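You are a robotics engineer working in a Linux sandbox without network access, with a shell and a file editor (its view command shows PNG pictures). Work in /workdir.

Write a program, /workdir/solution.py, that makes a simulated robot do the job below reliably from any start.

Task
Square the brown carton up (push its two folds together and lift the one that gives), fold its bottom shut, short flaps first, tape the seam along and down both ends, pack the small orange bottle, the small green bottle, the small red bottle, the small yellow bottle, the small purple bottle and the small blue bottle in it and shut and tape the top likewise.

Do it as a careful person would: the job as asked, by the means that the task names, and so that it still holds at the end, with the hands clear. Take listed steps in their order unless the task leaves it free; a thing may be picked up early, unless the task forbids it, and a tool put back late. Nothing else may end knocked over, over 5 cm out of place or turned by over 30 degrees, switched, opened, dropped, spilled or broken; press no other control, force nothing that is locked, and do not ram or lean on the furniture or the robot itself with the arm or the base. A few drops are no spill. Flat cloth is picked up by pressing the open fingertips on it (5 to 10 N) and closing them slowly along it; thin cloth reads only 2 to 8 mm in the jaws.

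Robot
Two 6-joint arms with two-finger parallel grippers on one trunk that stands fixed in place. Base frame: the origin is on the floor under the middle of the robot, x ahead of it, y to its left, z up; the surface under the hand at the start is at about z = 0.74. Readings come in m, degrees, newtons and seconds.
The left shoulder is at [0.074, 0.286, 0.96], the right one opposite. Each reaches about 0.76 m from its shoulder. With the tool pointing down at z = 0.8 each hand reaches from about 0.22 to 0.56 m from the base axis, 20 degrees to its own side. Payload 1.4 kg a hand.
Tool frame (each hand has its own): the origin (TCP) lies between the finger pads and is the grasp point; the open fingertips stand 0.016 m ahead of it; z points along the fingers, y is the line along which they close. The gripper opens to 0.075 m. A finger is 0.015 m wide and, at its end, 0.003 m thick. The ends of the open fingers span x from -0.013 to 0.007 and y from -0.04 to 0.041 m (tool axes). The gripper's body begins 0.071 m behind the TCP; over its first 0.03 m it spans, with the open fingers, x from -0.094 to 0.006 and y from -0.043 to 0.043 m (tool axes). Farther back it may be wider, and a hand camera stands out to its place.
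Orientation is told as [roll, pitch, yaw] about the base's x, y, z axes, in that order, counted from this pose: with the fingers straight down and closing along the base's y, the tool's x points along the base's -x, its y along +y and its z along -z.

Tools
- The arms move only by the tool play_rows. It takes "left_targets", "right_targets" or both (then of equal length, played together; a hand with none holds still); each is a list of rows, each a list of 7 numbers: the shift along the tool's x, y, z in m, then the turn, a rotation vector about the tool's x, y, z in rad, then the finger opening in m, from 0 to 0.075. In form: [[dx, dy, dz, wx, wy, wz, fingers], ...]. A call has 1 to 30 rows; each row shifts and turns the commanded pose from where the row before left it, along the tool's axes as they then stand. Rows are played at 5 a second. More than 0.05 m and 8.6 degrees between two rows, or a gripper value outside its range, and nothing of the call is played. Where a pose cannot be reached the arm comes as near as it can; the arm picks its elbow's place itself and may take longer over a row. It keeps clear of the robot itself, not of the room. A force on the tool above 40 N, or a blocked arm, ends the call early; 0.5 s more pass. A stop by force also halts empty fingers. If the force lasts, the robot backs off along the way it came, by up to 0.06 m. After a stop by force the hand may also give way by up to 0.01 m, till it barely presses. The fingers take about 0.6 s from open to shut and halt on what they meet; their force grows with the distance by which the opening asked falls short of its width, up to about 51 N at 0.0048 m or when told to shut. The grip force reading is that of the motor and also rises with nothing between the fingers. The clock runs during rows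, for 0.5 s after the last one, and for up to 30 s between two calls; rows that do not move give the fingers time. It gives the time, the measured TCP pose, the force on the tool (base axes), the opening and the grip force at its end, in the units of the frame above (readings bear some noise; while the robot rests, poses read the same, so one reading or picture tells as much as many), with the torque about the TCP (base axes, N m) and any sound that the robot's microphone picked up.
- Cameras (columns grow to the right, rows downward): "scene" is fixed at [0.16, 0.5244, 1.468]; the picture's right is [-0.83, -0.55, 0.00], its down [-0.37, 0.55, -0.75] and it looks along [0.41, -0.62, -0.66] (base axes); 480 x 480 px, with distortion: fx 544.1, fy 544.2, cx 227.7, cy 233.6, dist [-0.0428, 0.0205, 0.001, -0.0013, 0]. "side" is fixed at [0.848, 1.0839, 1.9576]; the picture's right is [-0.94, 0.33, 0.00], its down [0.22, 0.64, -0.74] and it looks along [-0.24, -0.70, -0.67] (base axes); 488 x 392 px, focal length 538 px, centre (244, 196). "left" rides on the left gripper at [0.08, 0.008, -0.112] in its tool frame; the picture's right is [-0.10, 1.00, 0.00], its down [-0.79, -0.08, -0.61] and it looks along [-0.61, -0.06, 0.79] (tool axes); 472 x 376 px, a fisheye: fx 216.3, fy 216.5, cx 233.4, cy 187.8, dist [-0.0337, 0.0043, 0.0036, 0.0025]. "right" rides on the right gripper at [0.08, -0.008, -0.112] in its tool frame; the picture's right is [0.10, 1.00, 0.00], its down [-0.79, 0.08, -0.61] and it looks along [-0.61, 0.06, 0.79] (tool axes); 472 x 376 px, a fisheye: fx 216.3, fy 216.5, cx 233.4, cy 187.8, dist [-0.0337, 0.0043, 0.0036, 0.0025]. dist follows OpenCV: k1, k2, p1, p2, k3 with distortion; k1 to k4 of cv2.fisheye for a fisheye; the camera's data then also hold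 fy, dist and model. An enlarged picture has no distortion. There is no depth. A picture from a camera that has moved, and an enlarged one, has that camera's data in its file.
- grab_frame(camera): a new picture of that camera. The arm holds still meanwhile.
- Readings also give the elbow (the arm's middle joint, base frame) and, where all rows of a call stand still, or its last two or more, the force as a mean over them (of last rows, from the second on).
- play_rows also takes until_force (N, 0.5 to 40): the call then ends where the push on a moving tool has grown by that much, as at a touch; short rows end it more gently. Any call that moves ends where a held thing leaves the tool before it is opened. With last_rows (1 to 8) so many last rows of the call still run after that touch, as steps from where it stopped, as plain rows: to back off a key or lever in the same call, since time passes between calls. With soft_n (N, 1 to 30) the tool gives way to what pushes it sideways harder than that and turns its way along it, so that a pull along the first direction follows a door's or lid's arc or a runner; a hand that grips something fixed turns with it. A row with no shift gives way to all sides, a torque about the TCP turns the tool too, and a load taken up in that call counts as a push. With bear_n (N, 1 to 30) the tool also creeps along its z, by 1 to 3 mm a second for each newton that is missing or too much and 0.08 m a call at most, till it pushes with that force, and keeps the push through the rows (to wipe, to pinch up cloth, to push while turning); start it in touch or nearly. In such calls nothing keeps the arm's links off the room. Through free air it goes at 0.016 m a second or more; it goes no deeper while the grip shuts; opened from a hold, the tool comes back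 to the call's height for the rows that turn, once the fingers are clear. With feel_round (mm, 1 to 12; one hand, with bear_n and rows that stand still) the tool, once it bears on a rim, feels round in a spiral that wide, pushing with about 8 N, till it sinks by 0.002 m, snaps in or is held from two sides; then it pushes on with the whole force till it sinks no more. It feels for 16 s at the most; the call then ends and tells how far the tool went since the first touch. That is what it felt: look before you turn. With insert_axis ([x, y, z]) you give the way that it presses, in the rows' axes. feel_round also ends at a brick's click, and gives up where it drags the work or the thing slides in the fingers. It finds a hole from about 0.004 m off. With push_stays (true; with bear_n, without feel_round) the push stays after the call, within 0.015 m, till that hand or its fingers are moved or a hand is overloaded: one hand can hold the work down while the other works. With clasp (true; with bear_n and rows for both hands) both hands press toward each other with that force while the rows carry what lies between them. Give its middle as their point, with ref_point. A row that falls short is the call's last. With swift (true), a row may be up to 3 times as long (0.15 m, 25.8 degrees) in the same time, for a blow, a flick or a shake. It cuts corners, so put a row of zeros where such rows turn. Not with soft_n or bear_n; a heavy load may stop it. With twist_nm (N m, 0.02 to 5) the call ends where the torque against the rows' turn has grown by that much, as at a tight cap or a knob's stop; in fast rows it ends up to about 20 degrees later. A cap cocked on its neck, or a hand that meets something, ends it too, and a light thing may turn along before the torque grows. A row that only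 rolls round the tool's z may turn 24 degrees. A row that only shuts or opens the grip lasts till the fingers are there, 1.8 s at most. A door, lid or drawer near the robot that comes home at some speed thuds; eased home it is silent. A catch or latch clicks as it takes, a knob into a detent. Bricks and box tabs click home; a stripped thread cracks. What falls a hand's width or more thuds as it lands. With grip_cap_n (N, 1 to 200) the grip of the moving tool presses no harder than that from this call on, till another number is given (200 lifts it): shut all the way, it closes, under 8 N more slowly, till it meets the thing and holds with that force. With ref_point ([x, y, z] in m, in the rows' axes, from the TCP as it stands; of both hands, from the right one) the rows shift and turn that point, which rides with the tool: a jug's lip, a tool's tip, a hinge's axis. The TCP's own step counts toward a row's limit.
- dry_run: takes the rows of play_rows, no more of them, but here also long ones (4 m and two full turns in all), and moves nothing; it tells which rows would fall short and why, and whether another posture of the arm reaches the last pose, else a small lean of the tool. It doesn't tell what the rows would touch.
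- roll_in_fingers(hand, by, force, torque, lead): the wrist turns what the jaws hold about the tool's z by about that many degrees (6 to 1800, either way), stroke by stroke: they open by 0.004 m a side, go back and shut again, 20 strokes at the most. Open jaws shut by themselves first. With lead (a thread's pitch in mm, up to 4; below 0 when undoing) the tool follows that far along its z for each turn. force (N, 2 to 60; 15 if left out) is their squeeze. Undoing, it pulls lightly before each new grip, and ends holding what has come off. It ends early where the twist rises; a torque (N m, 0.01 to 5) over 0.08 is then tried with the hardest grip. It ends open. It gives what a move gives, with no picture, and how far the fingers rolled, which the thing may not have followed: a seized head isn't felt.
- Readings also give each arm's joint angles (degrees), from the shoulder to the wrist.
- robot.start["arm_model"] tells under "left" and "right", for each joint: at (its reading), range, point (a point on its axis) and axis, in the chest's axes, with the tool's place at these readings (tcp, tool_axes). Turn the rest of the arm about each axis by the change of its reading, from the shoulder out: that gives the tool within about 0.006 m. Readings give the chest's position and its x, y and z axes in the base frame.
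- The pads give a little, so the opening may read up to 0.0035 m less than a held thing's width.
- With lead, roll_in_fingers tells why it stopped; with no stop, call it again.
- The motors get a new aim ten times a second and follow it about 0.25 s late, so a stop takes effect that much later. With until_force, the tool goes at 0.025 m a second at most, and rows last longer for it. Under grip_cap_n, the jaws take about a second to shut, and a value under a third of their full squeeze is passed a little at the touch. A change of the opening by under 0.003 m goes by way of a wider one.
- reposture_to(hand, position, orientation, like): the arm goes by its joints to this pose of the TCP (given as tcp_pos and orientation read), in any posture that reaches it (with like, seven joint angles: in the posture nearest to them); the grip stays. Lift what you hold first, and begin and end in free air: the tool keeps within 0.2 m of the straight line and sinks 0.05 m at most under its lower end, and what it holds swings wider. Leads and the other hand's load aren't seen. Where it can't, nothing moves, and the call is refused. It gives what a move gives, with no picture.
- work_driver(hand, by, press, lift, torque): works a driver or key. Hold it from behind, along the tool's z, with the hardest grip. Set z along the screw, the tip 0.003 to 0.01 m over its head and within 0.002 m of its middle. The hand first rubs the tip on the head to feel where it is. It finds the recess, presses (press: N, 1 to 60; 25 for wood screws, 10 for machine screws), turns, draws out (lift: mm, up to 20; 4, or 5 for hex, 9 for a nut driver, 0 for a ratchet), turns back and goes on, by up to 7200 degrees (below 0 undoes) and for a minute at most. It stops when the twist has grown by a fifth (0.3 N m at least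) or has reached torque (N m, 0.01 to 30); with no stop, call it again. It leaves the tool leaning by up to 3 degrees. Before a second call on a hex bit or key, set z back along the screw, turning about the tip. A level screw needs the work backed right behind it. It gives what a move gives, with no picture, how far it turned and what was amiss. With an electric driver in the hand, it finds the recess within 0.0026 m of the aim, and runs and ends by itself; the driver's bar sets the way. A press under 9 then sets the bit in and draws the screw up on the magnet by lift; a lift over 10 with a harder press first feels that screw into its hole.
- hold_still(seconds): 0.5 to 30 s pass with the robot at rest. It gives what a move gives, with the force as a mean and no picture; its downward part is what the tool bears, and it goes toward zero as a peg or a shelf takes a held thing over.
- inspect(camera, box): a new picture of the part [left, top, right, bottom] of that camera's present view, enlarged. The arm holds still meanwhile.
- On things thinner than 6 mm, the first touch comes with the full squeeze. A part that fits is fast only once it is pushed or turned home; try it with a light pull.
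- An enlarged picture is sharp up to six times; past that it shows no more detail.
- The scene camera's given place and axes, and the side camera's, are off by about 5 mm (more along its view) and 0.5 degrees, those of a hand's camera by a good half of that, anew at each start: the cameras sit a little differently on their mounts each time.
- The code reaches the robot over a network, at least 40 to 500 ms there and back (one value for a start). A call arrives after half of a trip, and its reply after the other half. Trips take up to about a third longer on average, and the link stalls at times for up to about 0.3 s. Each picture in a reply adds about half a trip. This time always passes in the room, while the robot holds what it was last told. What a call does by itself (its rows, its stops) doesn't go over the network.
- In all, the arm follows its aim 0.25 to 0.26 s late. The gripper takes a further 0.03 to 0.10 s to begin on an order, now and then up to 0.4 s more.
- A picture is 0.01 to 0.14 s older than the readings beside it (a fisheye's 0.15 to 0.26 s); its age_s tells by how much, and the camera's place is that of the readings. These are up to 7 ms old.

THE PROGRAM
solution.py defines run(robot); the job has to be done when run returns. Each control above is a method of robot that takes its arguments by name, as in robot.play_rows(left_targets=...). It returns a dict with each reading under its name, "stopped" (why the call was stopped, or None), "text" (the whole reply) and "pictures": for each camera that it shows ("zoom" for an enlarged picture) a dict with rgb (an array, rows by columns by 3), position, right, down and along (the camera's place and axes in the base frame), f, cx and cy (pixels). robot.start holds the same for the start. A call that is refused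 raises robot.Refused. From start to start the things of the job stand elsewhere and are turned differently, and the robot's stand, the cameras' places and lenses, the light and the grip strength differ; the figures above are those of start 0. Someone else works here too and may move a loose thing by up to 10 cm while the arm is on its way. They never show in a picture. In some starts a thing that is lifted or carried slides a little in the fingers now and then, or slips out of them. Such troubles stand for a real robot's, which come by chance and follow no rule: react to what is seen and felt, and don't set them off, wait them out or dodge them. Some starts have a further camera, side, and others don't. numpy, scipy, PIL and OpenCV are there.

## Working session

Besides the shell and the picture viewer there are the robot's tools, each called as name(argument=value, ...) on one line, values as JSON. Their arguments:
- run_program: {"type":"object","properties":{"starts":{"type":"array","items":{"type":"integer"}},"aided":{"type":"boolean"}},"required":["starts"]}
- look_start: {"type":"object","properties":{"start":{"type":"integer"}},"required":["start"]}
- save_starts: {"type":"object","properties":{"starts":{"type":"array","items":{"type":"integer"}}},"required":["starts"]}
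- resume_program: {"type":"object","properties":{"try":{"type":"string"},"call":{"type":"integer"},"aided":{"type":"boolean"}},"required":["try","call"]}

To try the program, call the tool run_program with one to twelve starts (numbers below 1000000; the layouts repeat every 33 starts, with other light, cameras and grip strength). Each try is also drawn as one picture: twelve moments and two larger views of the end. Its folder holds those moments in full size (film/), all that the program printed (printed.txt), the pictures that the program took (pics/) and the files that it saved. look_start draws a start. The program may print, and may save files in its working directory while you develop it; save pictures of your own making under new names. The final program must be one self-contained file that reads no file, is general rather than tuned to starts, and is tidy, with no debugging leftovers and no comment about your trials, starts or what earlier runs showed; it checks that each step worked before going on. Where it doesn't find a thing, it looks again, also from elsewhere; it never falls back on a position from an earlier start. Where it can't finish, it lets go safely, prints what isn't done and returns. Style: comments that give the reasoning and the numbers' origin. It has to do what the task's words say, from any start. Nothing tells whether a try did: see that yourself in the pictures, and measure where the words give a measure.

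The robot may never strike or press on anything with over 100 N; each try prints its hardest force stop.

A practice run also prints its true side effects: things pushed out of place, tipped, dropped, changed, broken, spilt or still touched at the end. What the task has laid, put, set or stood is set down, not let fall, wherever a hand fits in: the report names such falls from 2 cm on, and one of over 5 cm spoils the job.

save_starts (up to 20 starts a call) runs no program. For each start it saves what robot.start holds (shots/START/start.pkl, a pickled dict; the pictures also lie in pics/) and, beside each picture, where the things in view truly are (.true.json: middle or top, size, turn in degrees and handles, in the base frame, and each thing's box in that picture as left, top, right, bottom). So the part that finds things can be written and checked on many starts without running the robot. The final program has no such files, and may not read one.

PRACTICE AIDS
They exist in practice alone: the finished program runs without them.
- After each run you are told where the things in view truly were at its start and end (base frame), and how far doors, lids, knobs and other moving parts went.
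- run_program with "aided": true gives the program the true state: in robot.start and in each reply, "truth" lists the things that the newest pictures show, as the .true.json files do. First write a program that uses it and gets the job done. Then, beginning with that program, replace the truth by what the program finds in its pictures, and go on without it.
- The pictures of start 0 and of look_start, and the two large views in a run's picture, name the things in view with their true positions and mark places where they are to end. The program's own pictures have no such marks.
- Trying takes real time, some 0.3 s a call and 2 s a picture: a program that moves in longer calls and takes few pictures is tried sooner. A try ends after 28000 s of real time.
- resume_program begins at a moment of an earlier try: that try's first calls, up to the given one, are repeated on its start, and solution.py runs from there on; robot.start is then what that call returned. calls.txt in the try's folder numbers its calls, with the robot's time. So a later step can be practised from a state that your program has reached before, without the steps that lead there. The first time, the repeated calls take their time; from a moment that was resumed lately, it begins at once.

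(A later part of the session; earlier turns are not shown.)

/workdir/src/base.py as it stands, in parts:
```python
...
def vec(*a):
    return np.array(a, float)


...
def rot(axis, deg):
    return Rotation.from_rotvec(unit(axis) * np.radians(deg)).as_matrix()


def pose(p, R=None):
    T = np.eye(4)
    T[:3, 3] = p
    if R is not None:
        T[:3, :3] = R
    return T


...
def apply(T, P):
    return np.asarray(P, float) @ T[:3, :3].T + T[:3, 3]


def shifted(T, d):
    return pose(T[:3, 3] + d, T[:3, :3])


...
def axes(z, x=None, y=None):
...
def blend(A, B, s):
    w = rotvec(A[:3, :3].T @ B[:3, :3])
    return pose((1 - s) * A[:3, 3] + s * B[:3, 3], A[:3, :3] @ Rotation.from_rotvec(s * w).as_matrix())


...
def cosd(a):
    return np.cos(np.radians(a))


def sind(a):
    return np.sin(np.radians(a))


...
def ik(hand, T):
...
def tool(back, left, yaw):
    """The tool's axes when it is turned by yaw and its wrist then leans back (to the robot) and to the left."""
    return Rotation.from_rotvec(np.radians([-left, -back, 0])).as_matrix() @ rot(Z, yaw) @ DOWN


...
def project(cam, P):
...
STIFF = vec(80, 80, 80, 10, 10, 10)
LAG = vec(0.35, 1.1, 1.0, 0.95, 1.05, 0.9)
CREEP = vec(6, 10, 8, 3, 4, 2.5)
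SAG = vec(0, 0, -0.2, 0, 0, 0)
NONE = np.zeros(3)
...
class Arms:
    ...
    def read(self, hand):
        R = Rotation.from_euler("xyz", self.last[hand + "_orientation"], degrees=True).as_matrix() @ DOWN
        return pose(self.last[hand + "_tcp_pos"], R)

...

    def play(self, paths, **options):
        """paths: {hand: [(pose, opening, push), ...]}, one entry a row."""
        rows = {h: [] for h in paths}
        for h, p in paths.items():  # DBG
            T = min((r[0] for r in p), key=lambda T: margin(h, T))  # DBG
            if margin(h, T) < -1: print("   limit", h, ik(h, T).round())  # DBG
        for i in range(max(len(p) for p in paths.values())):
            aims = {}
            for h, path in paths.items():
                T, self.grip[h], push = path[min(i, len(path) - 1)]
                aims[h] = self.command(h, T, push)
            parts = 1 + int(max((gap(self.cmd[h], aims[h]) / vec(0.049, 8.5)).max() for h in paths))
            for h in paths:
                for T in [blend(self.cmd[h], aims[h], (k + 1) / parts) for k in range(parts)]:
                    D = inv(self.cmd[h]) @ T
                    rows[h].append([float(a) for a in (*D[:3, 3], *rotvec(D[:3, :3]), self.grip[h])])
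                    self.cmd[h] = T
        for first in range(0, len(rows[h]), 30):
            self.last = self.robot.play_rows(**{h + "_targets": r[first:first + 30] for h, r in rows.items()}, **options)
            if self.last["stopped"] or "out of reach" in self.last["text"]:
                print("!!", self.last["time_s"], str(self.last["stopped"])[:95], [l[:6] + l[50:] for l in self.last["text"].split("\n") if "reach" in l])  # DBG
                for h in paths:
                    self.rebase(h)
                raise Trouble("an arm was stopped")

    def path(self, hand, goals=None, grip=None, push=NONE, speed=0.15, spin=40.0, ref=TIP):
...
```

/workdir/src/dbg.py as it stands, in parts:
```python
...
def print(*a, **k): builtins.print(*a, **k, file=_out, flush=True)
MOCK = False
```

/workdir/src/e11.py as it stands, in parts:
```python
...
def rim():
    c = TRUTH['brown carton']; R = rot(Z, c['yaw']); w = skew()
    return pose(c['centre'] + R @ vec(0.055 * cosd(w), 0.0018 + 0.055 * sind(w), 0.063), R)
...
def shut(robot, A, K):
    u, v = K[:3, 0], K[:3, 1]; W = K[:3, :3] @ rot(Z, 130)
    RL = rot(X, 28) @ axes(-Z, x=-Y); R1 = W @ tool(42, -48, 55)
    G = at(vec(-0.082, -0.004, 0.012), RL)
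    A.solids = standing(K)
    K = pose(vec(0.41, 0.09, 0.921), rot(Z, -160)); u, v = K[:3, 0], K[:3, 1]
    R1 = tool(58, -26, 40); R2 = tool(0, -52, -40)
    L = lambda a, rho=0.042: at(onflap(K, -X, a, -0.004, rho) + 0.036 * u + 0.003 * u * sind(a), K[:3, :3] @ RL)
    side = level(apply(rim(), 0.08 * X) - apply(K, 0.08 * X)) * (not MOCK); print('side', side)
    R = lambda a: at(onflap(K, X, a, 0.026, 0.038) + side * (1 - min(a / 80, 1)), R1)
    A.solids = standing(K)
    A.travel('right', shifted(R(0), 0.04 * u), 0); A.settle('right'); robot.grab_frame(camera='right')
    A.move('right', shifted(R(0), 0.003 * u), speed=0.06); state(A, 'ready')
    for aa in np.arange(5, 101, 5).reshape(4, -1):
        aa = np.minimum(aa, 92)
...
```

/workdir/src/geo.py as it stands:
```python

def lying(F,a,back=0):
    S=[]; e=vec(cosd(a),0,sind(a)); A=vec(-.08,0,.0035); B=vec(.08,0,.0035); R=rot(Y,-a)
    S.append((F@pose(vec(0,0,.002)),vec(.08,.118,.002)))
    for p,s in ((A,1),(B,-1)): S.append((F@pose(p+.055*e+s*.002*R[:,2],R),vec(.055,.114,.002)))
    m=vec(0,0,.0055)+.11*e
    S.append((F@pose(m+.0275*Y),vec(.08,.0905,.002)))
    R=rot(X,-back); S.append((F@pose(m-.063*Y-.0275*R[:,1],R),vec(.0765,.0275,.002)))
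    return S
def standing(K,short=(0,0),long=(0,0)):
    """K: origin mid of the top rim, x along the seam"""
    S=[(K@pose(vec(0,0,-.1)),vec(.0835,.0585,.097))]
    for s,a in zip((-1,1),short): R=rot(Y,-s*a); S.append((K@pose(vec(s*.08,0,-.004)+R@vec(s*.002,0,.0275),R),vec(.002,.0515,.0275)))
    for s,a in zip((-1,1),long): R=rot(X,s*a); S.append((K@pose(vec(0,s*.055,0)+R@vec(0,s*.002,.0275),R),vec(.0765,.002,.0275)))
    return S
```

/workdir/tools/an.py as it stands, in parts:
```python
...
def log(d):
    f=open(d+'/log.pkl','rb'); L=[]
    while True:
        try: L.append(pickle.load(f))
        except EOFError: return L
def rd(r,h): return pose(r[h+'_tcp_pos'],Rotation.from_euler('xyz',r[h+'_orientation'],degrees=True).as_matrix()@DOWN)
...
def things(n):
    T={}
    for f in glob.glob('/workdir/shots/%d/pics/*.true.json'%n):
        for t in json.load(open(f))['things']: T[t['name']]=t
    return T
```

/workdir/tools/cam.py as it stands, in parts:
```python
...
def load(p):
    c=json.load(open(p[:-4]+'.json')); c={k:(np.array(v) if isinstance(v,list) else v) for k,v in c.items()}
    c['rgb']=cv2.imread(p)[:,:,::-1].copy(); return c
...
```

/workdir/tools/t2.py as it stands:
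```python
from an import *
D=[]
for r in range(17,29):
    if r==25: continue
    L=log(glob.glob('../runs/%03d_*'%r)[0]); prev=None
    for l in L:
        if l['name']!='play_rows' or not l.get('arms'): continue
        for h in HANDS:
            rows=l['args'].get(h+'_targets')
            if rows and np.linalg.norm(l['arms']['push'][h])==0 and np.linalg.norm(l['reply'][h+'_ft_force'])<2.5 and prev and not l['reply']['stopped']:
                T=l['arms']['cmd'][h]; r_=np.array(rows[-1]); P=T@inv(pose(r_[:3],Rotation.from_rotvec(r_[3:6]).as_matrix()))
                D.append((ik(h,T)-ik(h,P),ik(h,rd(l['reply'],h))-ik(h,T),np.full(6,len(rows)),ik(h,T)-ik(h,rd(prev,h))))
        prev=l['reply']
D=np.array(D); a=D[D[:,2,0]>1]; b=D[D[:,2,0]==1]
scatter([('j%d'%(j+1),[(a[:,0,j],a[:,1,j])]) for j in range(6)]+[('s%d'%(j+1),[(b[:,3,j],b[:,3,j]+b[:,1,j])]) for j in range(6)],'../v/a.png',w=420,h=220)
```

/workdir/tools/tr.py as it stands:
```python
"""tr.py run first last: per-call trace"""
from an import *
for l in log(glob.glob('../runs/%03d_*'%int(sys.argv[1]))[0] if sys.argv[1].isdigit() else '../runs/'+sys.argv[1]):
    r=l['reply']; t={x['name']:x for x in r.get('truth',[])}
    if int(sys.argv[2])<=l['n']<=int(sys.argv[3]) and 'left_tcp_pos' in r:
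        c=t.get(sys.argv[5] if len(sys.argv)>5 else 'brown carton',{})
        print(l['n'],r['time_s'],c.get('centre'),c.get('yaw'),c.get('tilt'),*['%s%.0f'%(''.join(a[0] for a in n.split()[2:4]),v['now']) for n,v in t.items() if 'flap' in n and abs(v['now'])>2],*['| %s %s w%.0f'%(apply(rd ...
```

View /workdir/v/a.png

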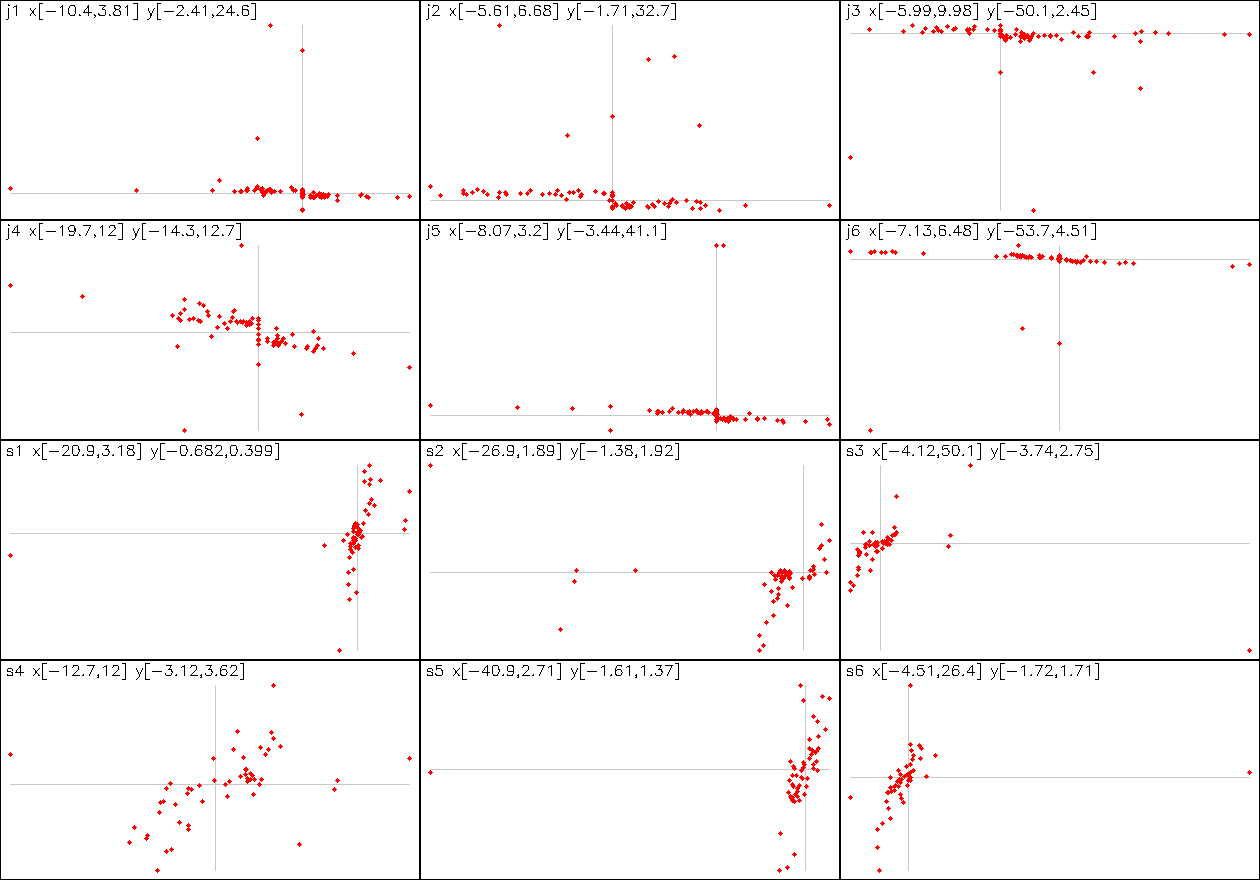

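```bash
cd /workdir/tools && sed -i '$d' t2.py && sed -i 's/if r==25: continue/if r in (21,24,25): continue/' t2.py && cat >> t2.py <<'E'
a=a[np.abs(a[:,1]).max(1)<6]
for j in range(6):
    x,y=a[:,0,j],a[:,1,j]; s=''
    for lo,hi in ((-20,-2),(-2,-.7),(-.7,-.1),(.1,.7),(.7,2),(2,20)):
        k=(x>lo)&(x<hi); s+='  %5.2f±%.2f(%d)'%(y[k].mean(),y[k].std(),k.sum())
    print(j+1,s)
L=log('../runs/027_start26')
for l in L[2:12]:
    if l['name']=='play_rows': h='left'; print(l['n'],'cmd-goal',(ik(h,l['arms']['cmd'][h])-ik(h,l['arms']['goal'][h])).round(1),'read-goal',(ik(h,rd(l['reply'],h))-ik(h,l['arms']['goal'][h])).round(1))
E
python3 t2.py
```

```text
1    0.33±0.09(5)   0.43±0.21(19)   0.42±0.00(1)  -0.35±0.21(13)  -0.43±0.26(7)  -0.38±0.21(4)
2    1.41±0.38(15)   1.23±0.48(7)   1.48±0.13(3)  -0.89±0.32(12)  -0.57±0.48(9)  -0.75±0.64(7)
3    1.29±0.67(8)   1.24±0.18(6)   0.87±0.00(1)  -0.56±0.93(6)  -0.72±0.56(17)  -0.48±0.80(15)
4    2.43±1.37(20)   1.65±0.71(11)   1.61±0.39(2)  -0.94±0.00(1)  -1.12±0.64(11)  -1.85±0.87(9)
5    1.98±0.21(3)   1.00±0.36(10)   0.97±0.16(10)  -0.78±0.26(13)  -0.80±0.57(8)  -0.96±0.00(1)
6    2.10±0.48(7)   0.96±0.31(16)   0.68±0.18(4)  -0.60±0.26(10)  -0.40±0.67(5)  -1.56±0.43(5)
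71 cmd-goal [ 0.5 -0.9 -1.  -2.  -0.8 -0.7] read-goal [-0.   0.5  0.9 -1.4  0.1  0.5]
72 cmd-goal [ 0.4 -1.4 -1.9  0.8 -0.6 -0.5] read-goal [ 0.   0.   0.6 -1.  -0.2  0.3]
73 cmd-goal [ 0.2 -1.  -2.4  1.8 -0.4 -0.4] read-goal [-0.   0.1 -0.2  0.3 -0.2  0.3]
75 cmd-goal [ 0.4  1.1  0.8 -1.   1.   0.9] read-goal [-0.2  0.6  1.1  0.4  0.5  0.7]
76 cmd-goal [ 0.5 -0.9 -1.  -1.3 -0.8 -0.7] read-goal [ 0.2  0.4  1.  -1.1  0.2  0.6]
77 cmd-goal [-0.3 -1.3 -2.   0.8 -0.6 -1.4] read-goal [-0.2  0.4 -0.1 -0.6 -0.2 -0.2]
78 cmd-goal [ 0.3 -1.8 -1.5  1.4 -0.4 -1. ] read-goal [ 0.2 -0.1 -0.  -0.5 -0.1 -0.1]
79 cmd-goal [ 0.3 -1.8 -1.5  1.4 -0.4 -1. ] read-goal [ 0.1 -0.  -0.1  0.  -0.3 -0.2]
80 cmd-goal [-0.   0.2  0.8 -0.9  0.   0. ] read-goal [-0.2 -0.8  1.6 -1.3  1.1  1.7]
```

```bash
cd /workdir && python3 - <<'E'
s=open('src/base.py').read()
s=s.replace("LAG = vec(0.35, 1.1, 1.0, 0.95, 1.05, 0.9)","LAG = vec(0.37, 1.05, 0.95, 1.15, 0.9, 0.7)").replace("SAG = vec(0, 0, -0.2, 0, 0, 0)","SAG = vec(0, -0.28, -0.28, -0.25, 0, 0)")
s=s.replace("""        rows = {h: [] for h in paths}
""","""        rows, paths = {h: [] for h in paths}, {h: self.eased(h, p) for h, p in paths.items()}
""")
s=s.replace("""    def play(self""","""    def eased(self, hand, path):
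        \"\"\"Draws a long last row out, so that the arm does not swing past its end and stick there.\"\"\"
        before, (T, opening, push) = path[-2][0] if len(path) > 1 else self.goal[hand], path[-1]
        step = np.abs(ik(hand, T) - ik(hand, before)).max()
        shares = (0.5, 0.78, 0.92, 1) if step > 2.5 else (0.55, 0.85, 1) if step > 0.8 else (1,)
        return path[:-1] + [(blend(before, T, s), opening, push) for s in shares]

    def play(self""")
open('src/base.py','w').write(s)
s=open('src/e11.py').read()
s=s.replace("    R1 = tool(58","    Kg = K; K = shifted(K, (apply(rim(), -0.08 * X) - apply(K, -0.08 * X)) @ v * v * (not MOCK))\n    R1 = tool(58").replace("(K @ G,","(Kg @ G,")
open('src/e11.py','w').write(s)
E
tools/mk base.py dbg.py geo.py e11.py && cd tools && python3 mock.py 26
```

```text
side [ 0. -0.  0.]
mock 26 ok 70 s 126 calls
```

resume_program(try="027_start26", call=83, aided=true)

```text
start 26: the program ran to its end; ended at 162 s after 22 calls; force stops 0; side effects: order carton left bottom is still touched; order carton right is still touched; order carton right bottom is still touched; picture: runs/029_start26/film.png
truly, at the start (base frame, m): brown carton middle [0.453, 0.131, 0.742], turned -90.0 degrees; small orange bottle middle [0.37, -0.137, 0.793], turned -54.0 degrees; brown carton inside top [0.397, 0.131, 0.798], turned -90.0 degrees; small green bottle middle [0.567, -0.192, 0.793], turned -57.0 degrees; small red bottle middle [0.482, -0.103, 0.793], turned -4.0 degrees; small yellow bottle middle [0.449, -0.196, 0.793], turned 25.0 degrees; small purple bottle middle [0.359, -0.297, 0.793], turned -174.0 degrees; small blue bottle middle [0.421, -0.268, 0.793], turned 178.0 degrees; brown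 carton back bottom flap middle [0.363, 0.021, 0.749], turned to 0.0 degrees (shut 90.0, open 0.0); brown carton front bottom flap middle [0.363, 0.131, 0.742], turned to 0.0 degrees (shut 90.0, open 0.0); brown carton left bottom flap middle [0.366, 0.156, 0.748], turned to 0.0 degrees (shut 90.0, open 0.0); brown carton back wall middle [0.454, 0.021, 0.749], turned to 178.0 degrees (shut 90.0, open 0.0); brown carton left wall middle [0.453, 0.156, 0.748], turned to 2.0 degrees (shut 90.0, open 0.0); brown carton back top flap middle [0.545, 0.022, 0.749], turned to 0.0 degrees (shut 90.0, open 0.0); brown carton left top flap middle [0.54, 0.157, 0.748], turned to 0.0 degrees (shut 90.0, open 0.0); brown carton front top flap middle [0.544, 0.131, 0.742], turned to 0.0 degrees (shut 90.0, open 0.0)
truly, at the end (base frame, m): brown carton middle [0.365, 0.174, 0.864], turned -165.0 degrees; small orange bottle middle [0.37, -0.137, 0.793], turned -54.0 degrees; brown carton inside top [0.383, 0.122, 0.922], turned -165.0 degrees; small green bottle middle [0.567, -0.192, 0.793], turned -57.0 degrees; small red bottle middle [0.483, -0.102, 0.793], turned -4.0 degrees; small yellow bottle middle [0.449, -0.196, 0.793], turned 25.0 degrees; small purple bottle middle [0.359, -0.297, 0.793], turned -174.0 degrees; small blue bottle middle [0.421, -0.268, 0.793], turned 178.0 degrees; brown carton left bottom flap middle [0.465, 0.139, 0.934], turned to 54.4 degrees (shut 90.0, open 0.0); brown carton back bottom flap middle [0.443, 0.075, 0.951], turned to -29.4 degrees (shut 90.0, open 0.0); brown carton right wall middle [0.321, 0.108, 0.87], turned to 113.6 degrees (shut 90.0, open 0.0); brown carton front bottom flap middle [0.37, 0.18, 0.954], turned to -3.6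 degrees (shut 90.0, open 0.0); brown carton back wall middle [0.434, 0.084, 0.864], turned to 66.4 degrees (shut 90.0, open 0.0); brown carton right bottom flap middle [0.332, 0.117, 0.955], turned to 15.6 degrees (shut 90.0, open 0.0); brown carton left wall middle [0.478, 0.15, 0.858], turned to 113.6 degrees (shut 90.0, open 0.0); brown carton right top flap middle [0.316, 0.104, 0.783], turned to 0.8 degrees (shut 90.0, open 0.0)
truly, parts that move: brown carton back bottom flap turns from 90 (shut) to 0 (open) degrees: 0 at the start, -29.4 to 0 on the way, -29.4 at the end; brown carton front bottom flap turns from 90 (shut) to 0 (open) degrees: 0 at the start, -5.2 to 1.9 on the way, -3.6 at the end; brown carton left bottom flap turns from 90 (shut) to 0 (open) degrees: 0 at the start, -1 to 54.4 on the way, 54.4 at the end; brown carton back wall turns from 90 (shut) to 0 (open) degrees: 178 at the start, 66.4 to 178 on the way, 66.4 at the end; brown carton left wall turns from 90 (shut) to 0 (open) degrees: 2 at the start, 2 to 113.6 on the way, 113.6 at the end; brown carton back top flap turns from 90 (shut) to 0 (open) degrees: 0 at the start, 0 to 0 on the way, -0 at the end; brown carton left top flap turns from 90 (shut) to 0 (open) degrees: 0 at the start, 0 to 1.4 on the way, 1.3 at the end; brown carton front top flap turns from 90 (shut) to 0 (open) degrees: 0 at the start, 0 to 0 on the way, 0 at the end
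```

```bash
cd /workdir && cat $(tools/last 1)/out.txt; tools/show 6 3 400
```

```text
side [ 0.0119 -0.0252  0.    ]
ready #88 | l e(-1 1 -2; 0 1 -0) F(0.2 1.4 2.0) w2.5 | r e(-2 1 -1; -1 1 0) F(-1.3 -2.3 0.8) w0.0 | C [0.389, 0.153, 0.86] y-152 t90 bB-9 W81 rB-6
short1 #89 | l e(0 3 -2; -0 1 1) F(2.1 1.5 1.9) w2.6 | r e(-2 -2 1; -1 0 -0) F(-6.6 -3.6 3.1) w0.0 | C [0.389, 0.157, 0.861] y-154 t90 bB-9 W84 rB22
short1 #90 | l e(10 5 -2; 1 -1 1) F(2.6 3.7 1.0) w2.6 | r e(-4 -1 3; -1 0 0) F(-8.2 -6.6 7.1) w0.0 | C [0.399, 0.165, 0.858] y-158 t90 bB-9 W89 rB29
short1 #91 | l e(22 7 -1; 2 -4 2) F(6.6 2.8 1.4) w2.6 | r e(-1 4 14; 0 -1 -0) F(-9.5 -6.1 10.9) w0.0 | C [0.409, 0.175, 0.858] y-163 t90 bB-9 W95 lB4 rB31
short1 #92 | l e(25 11 -0; 3 -7 4) F(9.2 2.7 2.8) w2.6 | r e(0 9 23; 3 -3 0) F(-13.1 -6.8 16.3) w0.0 | C [0.412, 0.181, 0.858] y-164 t90 bB-9 W98 lB7 rB32
ready2 #98 | l e(1 1 -3; 0 -0 1) F(0.3 1.4 -0.3) w74.9 | r e(-8 -22 -55; -5 4 1) F(-1.1 -1.0 1.7) w0.0 | C [0.392, 0.184, 0.863] y-157 t90 bB-9 W90 rB15
short2 #99 | l e(7 9 -9; 2 -1 2) F(6.1 2.9 2.5) w75.0 | r e(-9 -26 -55; -8 5 1) F(-2.5 -2.1 -1.2) w0.0 | C [0.366, 0.174, 0.86] y-154 t90 bB-9 W100 lB9 rB14
short2 #100 | l e(21 9 -4; 3 -5 3) F(9.1 3.1 0.9) w75.0 | r e(-14 -19 -44; -12 8 2) F(-7.6 -4.9 -2.1) w0.0 | C [0.36, 0.172, 0.861] y-159 t88 bB-9 W106 lB15 rB17
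short2 #101 | l e(14 1 13; 3 -8 3) F(6.7 3.3 5.0) w75.0 | r e(-10 -10 -43; -12 9 3) F(-6.0 -3.2 -2.8) w0.0 | C [0.359, 0.174, 0.862] y-163 t88 bB-23 W113 fB-5 lB49 rB20
short2 #102 | l e(22 -5 19; 1 -11 3) F(3.4 4.3 10.5) w75.0 | r e(-8 -9 -41; -12 9 3) F(-5.2 -3.9 -2.6) w0.0 | C [0.365, 0.174, 0.864] y-165 t88 bB-29 W114 fB-4 lB54 rB16
```

View /workdir/v/a.png

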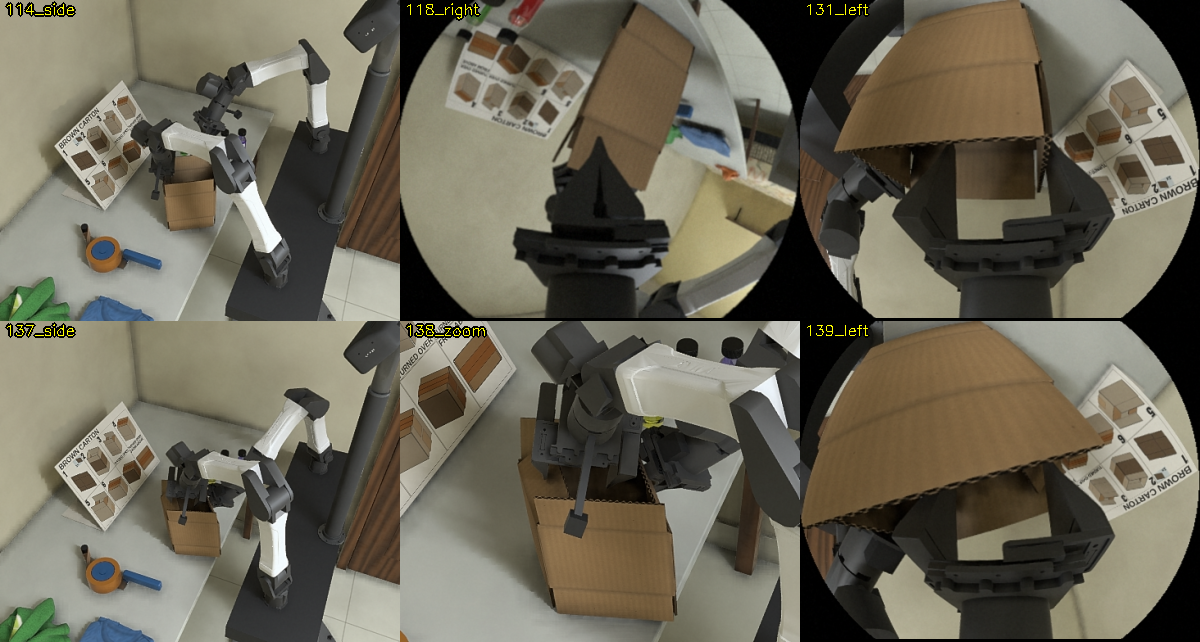

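```bash
cd /workdir/tools && cat cam.py b.py; ls ../runs/029_start26/pics; cat ../runs/029_start26/pics/118_right.json; python3 tr.py 29 84 90 r
```

```text
import json,cv2,numpy as np
def load(p):
    c=json.load(open(p[:-4]+'.json')); c={k:(np.array(v) if isinstance(v,list) else v) for k,v in c.items()}
    c['rgb']=cv2.imread(p)[:,:,::-1].copy(); return c
def project(c,P):
    P=np.asarray(P,float); d=P-c['position']
    x,y,z=d@c['right'],d@c['down'],d@c['along']
    m=c.get('model')
    if m=='fisheye':
        r=np.hypot(x,y); th=np.arctan2(r,z); k=c['dist']
        s=th*(1+k[0]*th**2+k[1]*th**4+k[2]*th**6+k[3]*th**8)/np.maximum(r,1e-9); a,b=x*s,y*s
    else:
        a,b=x/z,y/z
        if m=='radial':
            k1,k2,p1,p2,k3=c['dist']; r2=a*a+b*b; s=1+k1*r2+k2*r2**2+k3*r2**3
            a,b=a*s+2*p1*a*b+p2*(r2+2*a*a), b*s+p1*(r2+2*b*b)+2*p2*a*b
    return np.stack([c['f']*a+c['cx'],c.get('fy',c['f'])*b+c['cy']],-1)
def rect(c,o,u,v,ur,vr,res,grid=0.01):
    U,V=np.meshgrid(np.arange(ur[0],ur[1],res),np.arange(vr[1],vr[0],-res))
    P=np.array(o)+U[...,None]*np.array(u)+V[...,None]*np.array(v)
    q=project(c,P).astype(np.float32)-0.5
    im=cv2.remap(c['rgb'][:,:,::-1].copy(),q[...,0],q[...,1],cv2.INTER_CUBIC)
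    if grid:
        ov=im.copy()
        for a in np.arange(np.ceil(ur[0]/grid),ur[1]/grid):
            x=int(round((a*grid-ur[0])/res)); cv2.line(ov,(x,0),(x,9999),(255,255,0),1); cv2.putText(im,'%d'%round(a*grid*1000),(x+1,12),0,0.4,(0,255,255),1)
        for a in np.arange(np.ceil(vr[0]/grid),vr[1]/grid):
            y=int(round((vr[1]-a*grid)/res)); cv2.line(ov,(0,y),(9999,y),(255,255,0),1); cv2.putText(im,'%d'%round(a*grid*1000),(1,y-1),0,0.4,(0,255,255),1)
        im=cv2.addWeighted(im,0.8,ov,0.2,0)
    return im
from an import *
import base
from scipy.optimize import least_squares
from scipy import ndimage as ni
def mv(cam,x):
    B=np.column_stack([cam['right'],cam['down'],cam['along']]); B=Rotation.from_rotvec(x[3:]).as_matrix()@B
    return dict(cam,position=cam['position']+x[:3],right=B[:,0],down=B[:,1],along=B[:,2])
OUT={}
for d in ['/workdir/runs/010_start10','/workdir/runs/010_start8']:
  L=log(d); T={}
  for l in L:
    for t in l['reply'].get('truth',[]): T[t['name']]=t
  c=T['brown carton']
  a,b=T['brown carton back wall']['pivot'],T['brown carton left wall']['centre']
  f1,f2=T['brown carton front top flap']['centre'],T['brown carton front bottom flap']['centre']
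  yaw=np.mean([c['yaw'],atan2d(a[1]-b[1],a[0]-b[0]),wrap(atan2d(f1[1]-f2[1],f1[0]-f2[0])-90)])
  C=pose(vec(*c['centre'][:2],TABLE),rot(Z,yaw))
  P=[];N=[]
  for s in np.linspace(-.1,.1,12):
    P+=[(-.08,s,.005),(.19,s,.01)]; N+=[(-1,0,0),(1,0,0)]
  for s in np.r_[np.linspace(-.065,.015,5),np.linspace(.045,.175,8)]:
    for k in (-1,1): P+=[(s,k*.1175,.003 if s<.03 else .010)]; N+=[(0,k,0)]
  P=apply(C,np.array(P)); N=np.array(N)@C[:3,:3].T
  caps=np.array([(*t['centre'][:2],.838) for n,t in T.items() if 'bottle' in n])
  g=T['blue tape gun']; G=pose(vec(*g['centre']),rot(Z,g['yaw']))
  for h in HANDS:
    ims=[];D=[]
    for i,l in enumerate(L):
      if l['name']!='grab_frame' or l['args']['camera']!=h: continue
      cam=load(sorted(glob.glob(d+'/pics/*_%s.png'%h))[1+len(D)]); rgb=cv2.GaussianBlur(cam['rgb'].astype(np.float32),(0,0),0.7)
      br=(rgb[...,0]-rgb[...,2])/(rgb.sum(2)+30); dark=(rgb.max(2)<45)
      dark=ni.binary_opening(dark,iterations=2); lab,n=ni.label(dark); cs=np.array(ni.center_of_mass(dark,lab,range(1,n+1)))[:,::-1]+.5; ar=np.bincount(lab.ravel())[1:]
      x=np.zeros(6); near=ni.binary_dilation(np.isin(lab,1+np.nonzero(ar>1500)[0]),iterations=5)
      for win in (20,12,6,4,3):
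        cm=mv(cam,x); p=base.project(cm,P); t=base.project(cm,P+.001*np.cross(Z,N))-p; nn=np.c_[-t[:,1],t[:,0]]; nn/=np.linalg.norm(nn,axis=1)[:,None]
        nn*=np.sign(((base.project(cm,P+.001*N)-p)*nn).sum(1))[:,None]
        s=np.arange(-win,win+.01,.25); q=p[:,None]+s[None,:,None]*nn[:,None]-.5
        smp=lambda q:cv2.remap(br,q[...,0].astype('f4'),q[...,1].astype('f4'),cv2.INTER_LINEAR)
        e=smp(q-nn[:,None])-smp(q+nn[:,None]); k=e.argmax(1); m=p+s[k][:,None]*nn
        ok=(e.max(1)>.04)&(m>4).all(1)&(m<[468,372]).all(1); ok[ok]&=~near[m[ok,1].astype(int),m[ok,0].astype(int)]
        pc=base.project(cm,caps); ex=np.pi*(216*.0145/np.linalg.norm(caps-cm['position'],axis=1))**2
        dd=np.linalg.norm(pc[:,None]-cs[None],axis=2)+1e3*(np.abs(np.log(ar[None]/ex[:,None]))>.55); j=dd.argmin(1); okc=dd.min(1)<win
        def res(x):
            cm=mv(cam,x); return np.r_[((base.project(cm,P)-m)*nn).sum(1)[ok],2*(base.project(cm,caps)-cs[j])[okc].ravel(),x[:3]/.02,x[3:]/.1]
        r=least_squares(res,x,loss='soft_l1',f_scale=.5); x=r.x
      prev=[k for k in L[:i] if k['name']=='play_rows'][-1]; nxt=[k for k in L[i:] if k['name']=='hold_still'][0]
      D.append(dict(cam={k:v for k,v in cam.items() if k!='rgb'},x=x,q=jq(prev['reply'],h),q2=jq(nxt['reply'],h),qc=ik(h,prev['cmd'][h]),P=P[ok],m=m[ok],nn=nn[ok],caps=caps[okc],cs=cs[j][okc],rms=np.sqrt(np.mean(r.fun**2))))
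      if d.endswith('10') and h=='left': print(ok.sum(),okc.sum(),'%.2f'%D[-1]['rms'],np.round(x[:3]*1000),np.round(np.degrees(x[3:]),1),np.round(D[-1]['q']))
    OUT[d[-7:],h]=D
pickle.dump(OUT,open('/tmp/cal.pkl','wb'))
114_side.json
114_side.png
118_right.json
118_right.png
131_left.json
131_left.png
137_side.json
137_side.png
138_zoom.json
138_zoom.png
139_left.json
139_left.png
{"position": [0.1823, -0.0708, 0.9451], "right": [-0.5457, 0.7733, -0.323], "down": [-0.3037, 0.1768, 0.9362], "along": [0.781, 0.609, 0.1383], "f": 216.3, "cx": 233.4, "cy": 187.8, "fy": 216.5, "dist": [-0.0337, 0.0043, 0.0036, 0.0025], "model": "fisheye", "age_s": 0.171}85 132.1 [0.39, 0.151, 0.86] -150.0 90 bb-9 rb-6 | [ 0.411 -0.012  0.993] [1.1, 0.3, 0.7] w0
86 135.7 [0.389, 0.153, 0.86] -152.0 90 rb-6 bb-9 | [0.305 0.019 0.956] [1.7, -1.1, 0.9] w0
88 138.0 [0.389, 0.153, 0.86] -152.0 90 rb-6 bb-9 | [0.339 0.031 0.954] [-1.3, -2.3, 0.8] w0
89 140.2 [0.389, 0.157, 0.861] -154.0 90 rb22 bb-9 | [0.353 0.042 0.955] [-6.6, -3.6, 3.1] w0
90 142.4 [0.399, 0.165, 0.858] -158.0 90 rb29 bb-9 | [0.361 0.057 0.947] [-8.2, -6.6, 7.1] w0
```

```bash
cd /workdir && cat > src/see.py <<'E'


# The carton: half the inner length and width, the walls' height, the flaps' depth and the card's thickness.
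LONG, WIDE, HIGH, FLAP, CARD = 0.08, 0.055, 0.125, 0.055, 0.0035


def panels(square=90.0, upper=(0, 0, 0, 0), lower=(0, 0, 0, 0)):
    """The carton's 12 panels as (pose, half sizes), seen from the middle of its upper rim.

    x runs along the seam. square is the angle between the walls; the flaps go in the order +x, -x, +y, -y.
    """
    across, out = vec(cosd(square), sind(square), 0), []
    for k, (middle, along) in enumerate(((LONG * X, across), (-LONG * X, -across), (WIDE * across, -X), (-WIDE * across, X))):
        half, drop = (WIDE, CARD) if k < 2 else (LONG, 0.0)
        wall = pose(middle - HIGH / 2 * Z, axes(Z, x=along))
        out.append((wall @ pose(-CARD / 2 * Y), vec(half, CARD / 2, HIGH / 2 - drop)))
        for s, fold in ((1, upper[k]), (-1, lower[k])):
            hinge = wall @ pose(s * (HIGH / 2 - drop) * Z, rot(X, -s * fold))
            out.append((hinge @ pose(vec(0, -CARD / 2, s * FLAP / 2)), vec(half - CARD, CARD / 2, FLAP / 2)))
    return out


def placed(T, solids):
    return [(T @ S, half) for S, half in solids]
E
cat > tools/vis.py <<'E'
from an import *
exec(open('/workdir/src/see.py').read())
def truemodel(T,stand=True):
    c=T['brown carton']; R=rot(Z,c['yaw']); w=[180-v['now'] if 'back' in n else v['now'] for n,v in T.items() if 'wall' in n][-1]
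    f=lambda e:[T.get('brown carton %s %s flap'%(n,e),{'now':0})['now'] for n in ('right','left','back','front')]
    return pose(c['centre']+R@vec(.055*cosd(w),.0018+.055*sind(w),.0625),R),w,f('bottom'),f('top')
def shots(d):
    """(camera, truth after, log entry before) for each picture that the program took"""
    d=glob.glob('/workdir/runs/%03d_*'%d)[0] if isinstance(d,int) else '/workdir/runs/'+d
    L=log(d); P=[p for p in sorted(glob.glob(d+'/pics/*.png'),key=lambda p:int(os.path.basename(p).split('_')[0])) if '/000_' not in p]; out=[]
    for i,l in enumerate(L):
        if l['name'] in ('grab_frame','inspect'):
            T=dict(l['truth']); 
            for t in l['reply'].get('truth',[]): T.pop(t['name'],None); T[t['name']]=t
            c=load(P[len(out)]); c['name']=os.path.basename(P[len(out)])[:-4]; out.append((c,T,([k for k in L[:i] if k['name']=='play_rows'] or [None])[-1]))
    return out
def draw(im,cam,solids,col,k=1):
    s=np.linspace(-1,1,9); o=np.ones(9)
    for T,h in solids:
        P=np.vstack([np.c_[s,-o,o],np.c_[o,-o,-s],np.c_[-s,-o,-o],np.c_[-o,-o,s]])*h
        cv2.polylines(im,[((project(cam,apply(T,P))*k-.5)*16).astype(np.int32)],True,col,1,cv2.LINE_AA,4)
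def big(cam,k=2): return cv2.resize(cam['rgb'][:,:,::-1],None,fx=k,fy=k,interpolation=cv2.INTER_CUBIC)
def sheet(ims,cols,out='/workdir/v/a.png'):
    h=max(i.shape[0] for i in ims); w=max(i.shape[1] for i in ims)
    ims=[np.pad(i,((0,h-i.shape[0]),(0,w-i.shape[1]),(0,0))) for i in ims]
    while len(ims)%cols: ims.append(ims[0]*0)
    cv2.imwrite(out,np.vstack([np.hstack(ims[i:i+cols]) for i in range(0,len(ims),cols)]))
E
cd tools && python3 -c "
from vis import *
ims=[]
for c,T,l in shots(29)[:2]+shots(27)[:2]:
    K,*m=truemodel(T); im=big(c,1.5); draw(im,c,placed(K,panels(*m)),(0,255,0),1.5); ims.append(im)
sheet(ims,2)"
```

```text
(no output)
```

View /workdir/v/a.png

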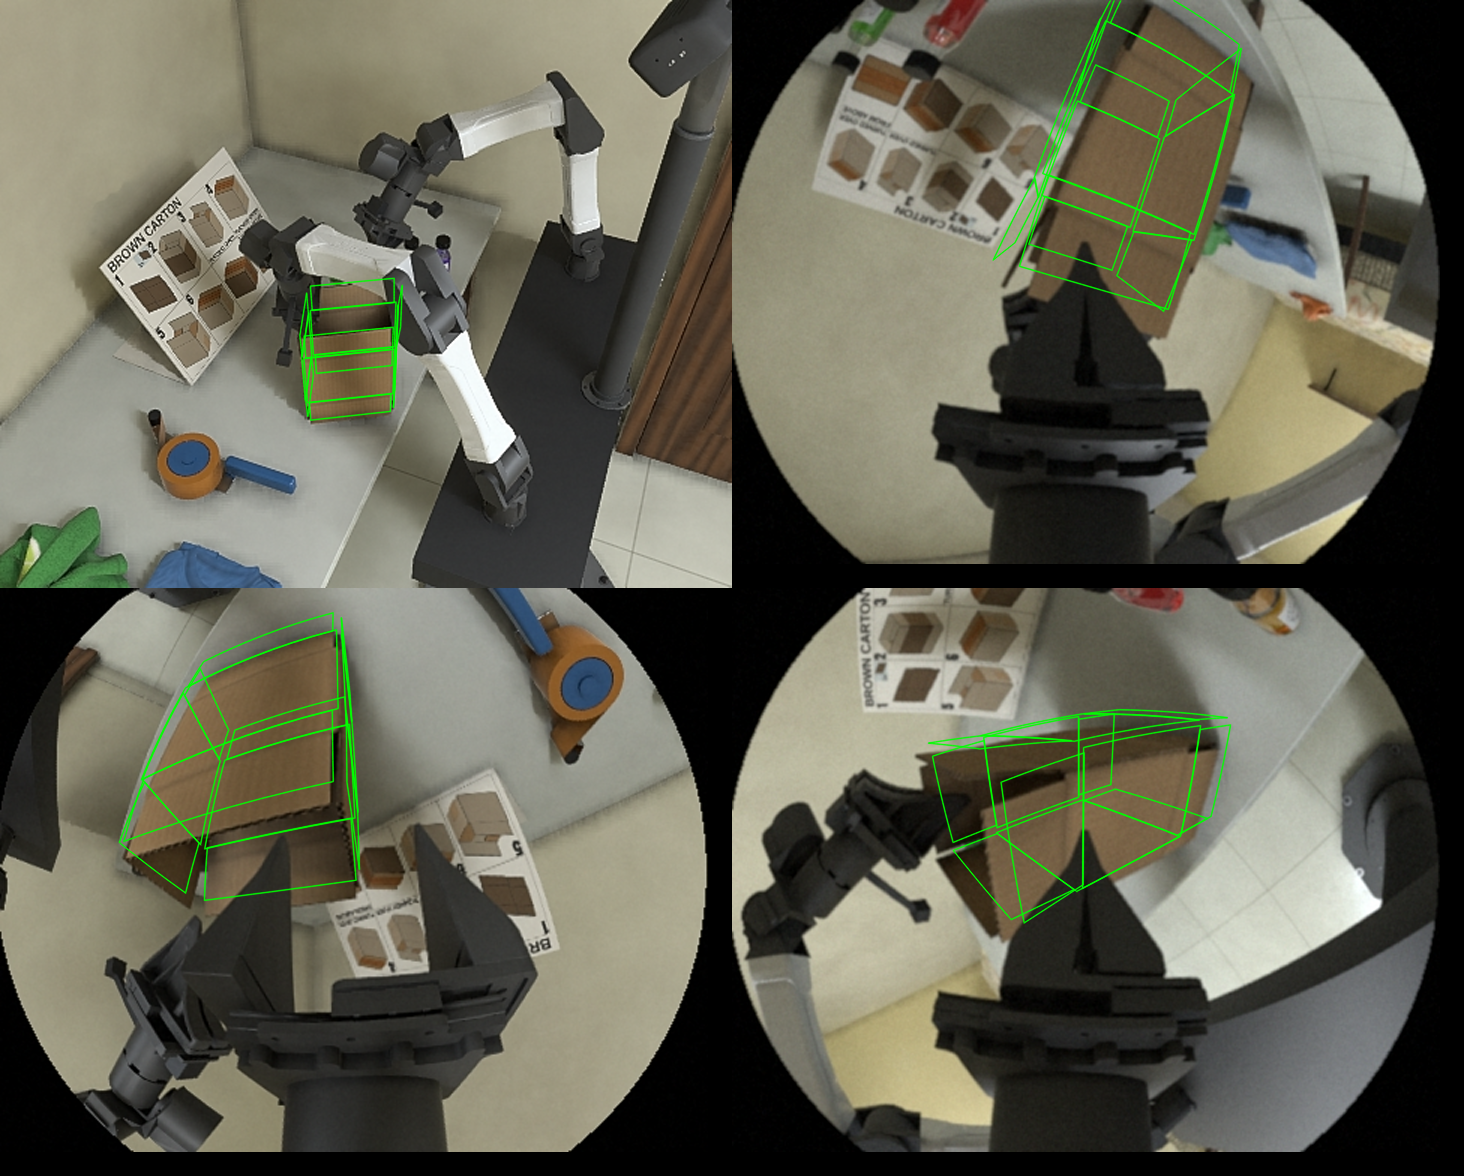

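```bash
cd /workdir
cd tools && cat c.py | head -50; python3 -c "
from vis import *
ims=[]
for n in range(33):
    S=pickle.load(open('../shots/%d/start.pkl'%n,'rb')); c=things(n)['brown carton']; F=pose(vec(*c['centre'][:2],.749),rot(Z,c['yaw']))
    s='%2d'%n
    for k in ('scene','left','right'):
        cam=S['pictures'][k]; q=project(cam,apply(F,[(u,v,0) for u in np.linspace(-.05,.16,12) for v in np.linspace(-.09,.09,12)])).astype(int); q=q[(q>0).all(1)&(q<[470,374]).all(1)]
        m=np.median(cam['rgb'][q[:,1],q[:,0]],0) if len(q) else np.ones(3); s+=' | %3d %.2f %.2f'%(m[1],np.log(m[0]/m[1]),np.log(m[1]/m[2]))
    if n%3==0: print(s)
    if n%3==1: ims.append(S['pictures']['left']['rgb'][:,:,::-1])
sheet([cv2.resize(i,None,fx=.75,fy=.75) for i in ims],4)"
```

```text
from an import *
import base
from scipy.optimize import least_squares
OUT=pickle.load(open('/tmp/cal.pkl','rb'))
RV=lambda w:Rotation.from_rotvec(np.radians(w)).as_matrix()
def camT(c): return pose(c['position'],np.column_stack([c['right'],c['down'],c['along']]))
def setT(c,T): return dict(c,position=T[:3,3],right=T[:3,0],down=T[:3,1],along=T[:3,2])
for (s,h),D in OUT.items():
    print(s,h)
    for d in D:
        d['T']=fk(h,d['q']); d['M']=inv(d['T'])@camT(d['cam'])
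        Tt=pose(d['cam']['position']+d['x'][:3],Rotation.from_rotvec(d['x'][3:]).as_matrix()@camT(d['cam'])[:3,:3])@inv(d['M'])
        d['e']=np.r_[(Tt[:3,3]-d['T'][:3,3])*1000,np.degrees(d['x'][3:])]
        d['g']=jacobian(h,d['q'],vec(-.04,0,-.1))[2]
    E=np.array([d['e'] for d in D]); print(' tcp err mean',np.median(E,0).round(1),'sd',E.std(0).round(1),'free rms',np.mean([d['rms'] for d in D]).round(2))
    blocks=dict(q=6,mt=3,mr=3,bt=3,br=3,g=6,fr=6)
    for use in (['mt','mr','q'],['mt','mr','bt','br'],['mt','mr','q','g'],['mt','mr','q','bt','br'],['mt','mr','q','bt','br','g','fr']):
        def un(x):
            p={k:np.zeros(n) for k,n in blocks.items()}; i=0
            for k in use: p[k]=x[i:i+blocks[k]]; i+=blocks[k]
            return p
        def res(x):
            p=un(x); R=[]
            for d in D:
                T=fk(h,d['q']+p['q']+p['g']*d['g']*[1,2,2,6,6,6]+p['fr']*np.tanh(2*(d['qc']-d['q'])))
                T=pose(T[:3,3]+p['bt']/1000,RV(p['br'])@T[:3,:3])
                cm=setT(d['cam'],T@pose(d['M'][:3,3]+p['mt']/1000,RV(p['mr'])@d['M'][:3,:3]))
                R+=[((base.project(cm,d['P'])-d['m'])*d['nn']).sum(1),(base.project(cm,d['caps'])-d['cs']).ravel()]
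            return np.r_[np.concatenate(R),x*.1]
        r=least_squares(res,np.zeros(sum(blocks[k] for k in use)),loss='cauchy',f_scale=.7,max_nfev=15); p=un(r.x)
        print('  cost %.0f med %.2f'%(r.cost,np.median(np.abs(r.fun))),' '.join('%s%s'%(k,p[k].round(1)) for k in use))
 0 |  80 0.22 0.39 |  88 0.23 0.40 |  83 0.26 0.38
 3 | 104 0.18 0.33 |  76 0.18 0.33 |  84 0.09 0.27Traceback (most recent call last):
  File "<string>", line 5, in <module>
    S=pickle.load(open('../shots/%d/start.pkl'%n,'rb')); c=things(n)['brown carton']; F=pose(vec(*c['centre'][:2],.749),rot(Z,c['yaw']))
                                                           ~~~~~~~~~^^^^^^^^^^^^^^^^
KeyError: 'brown carton'
```

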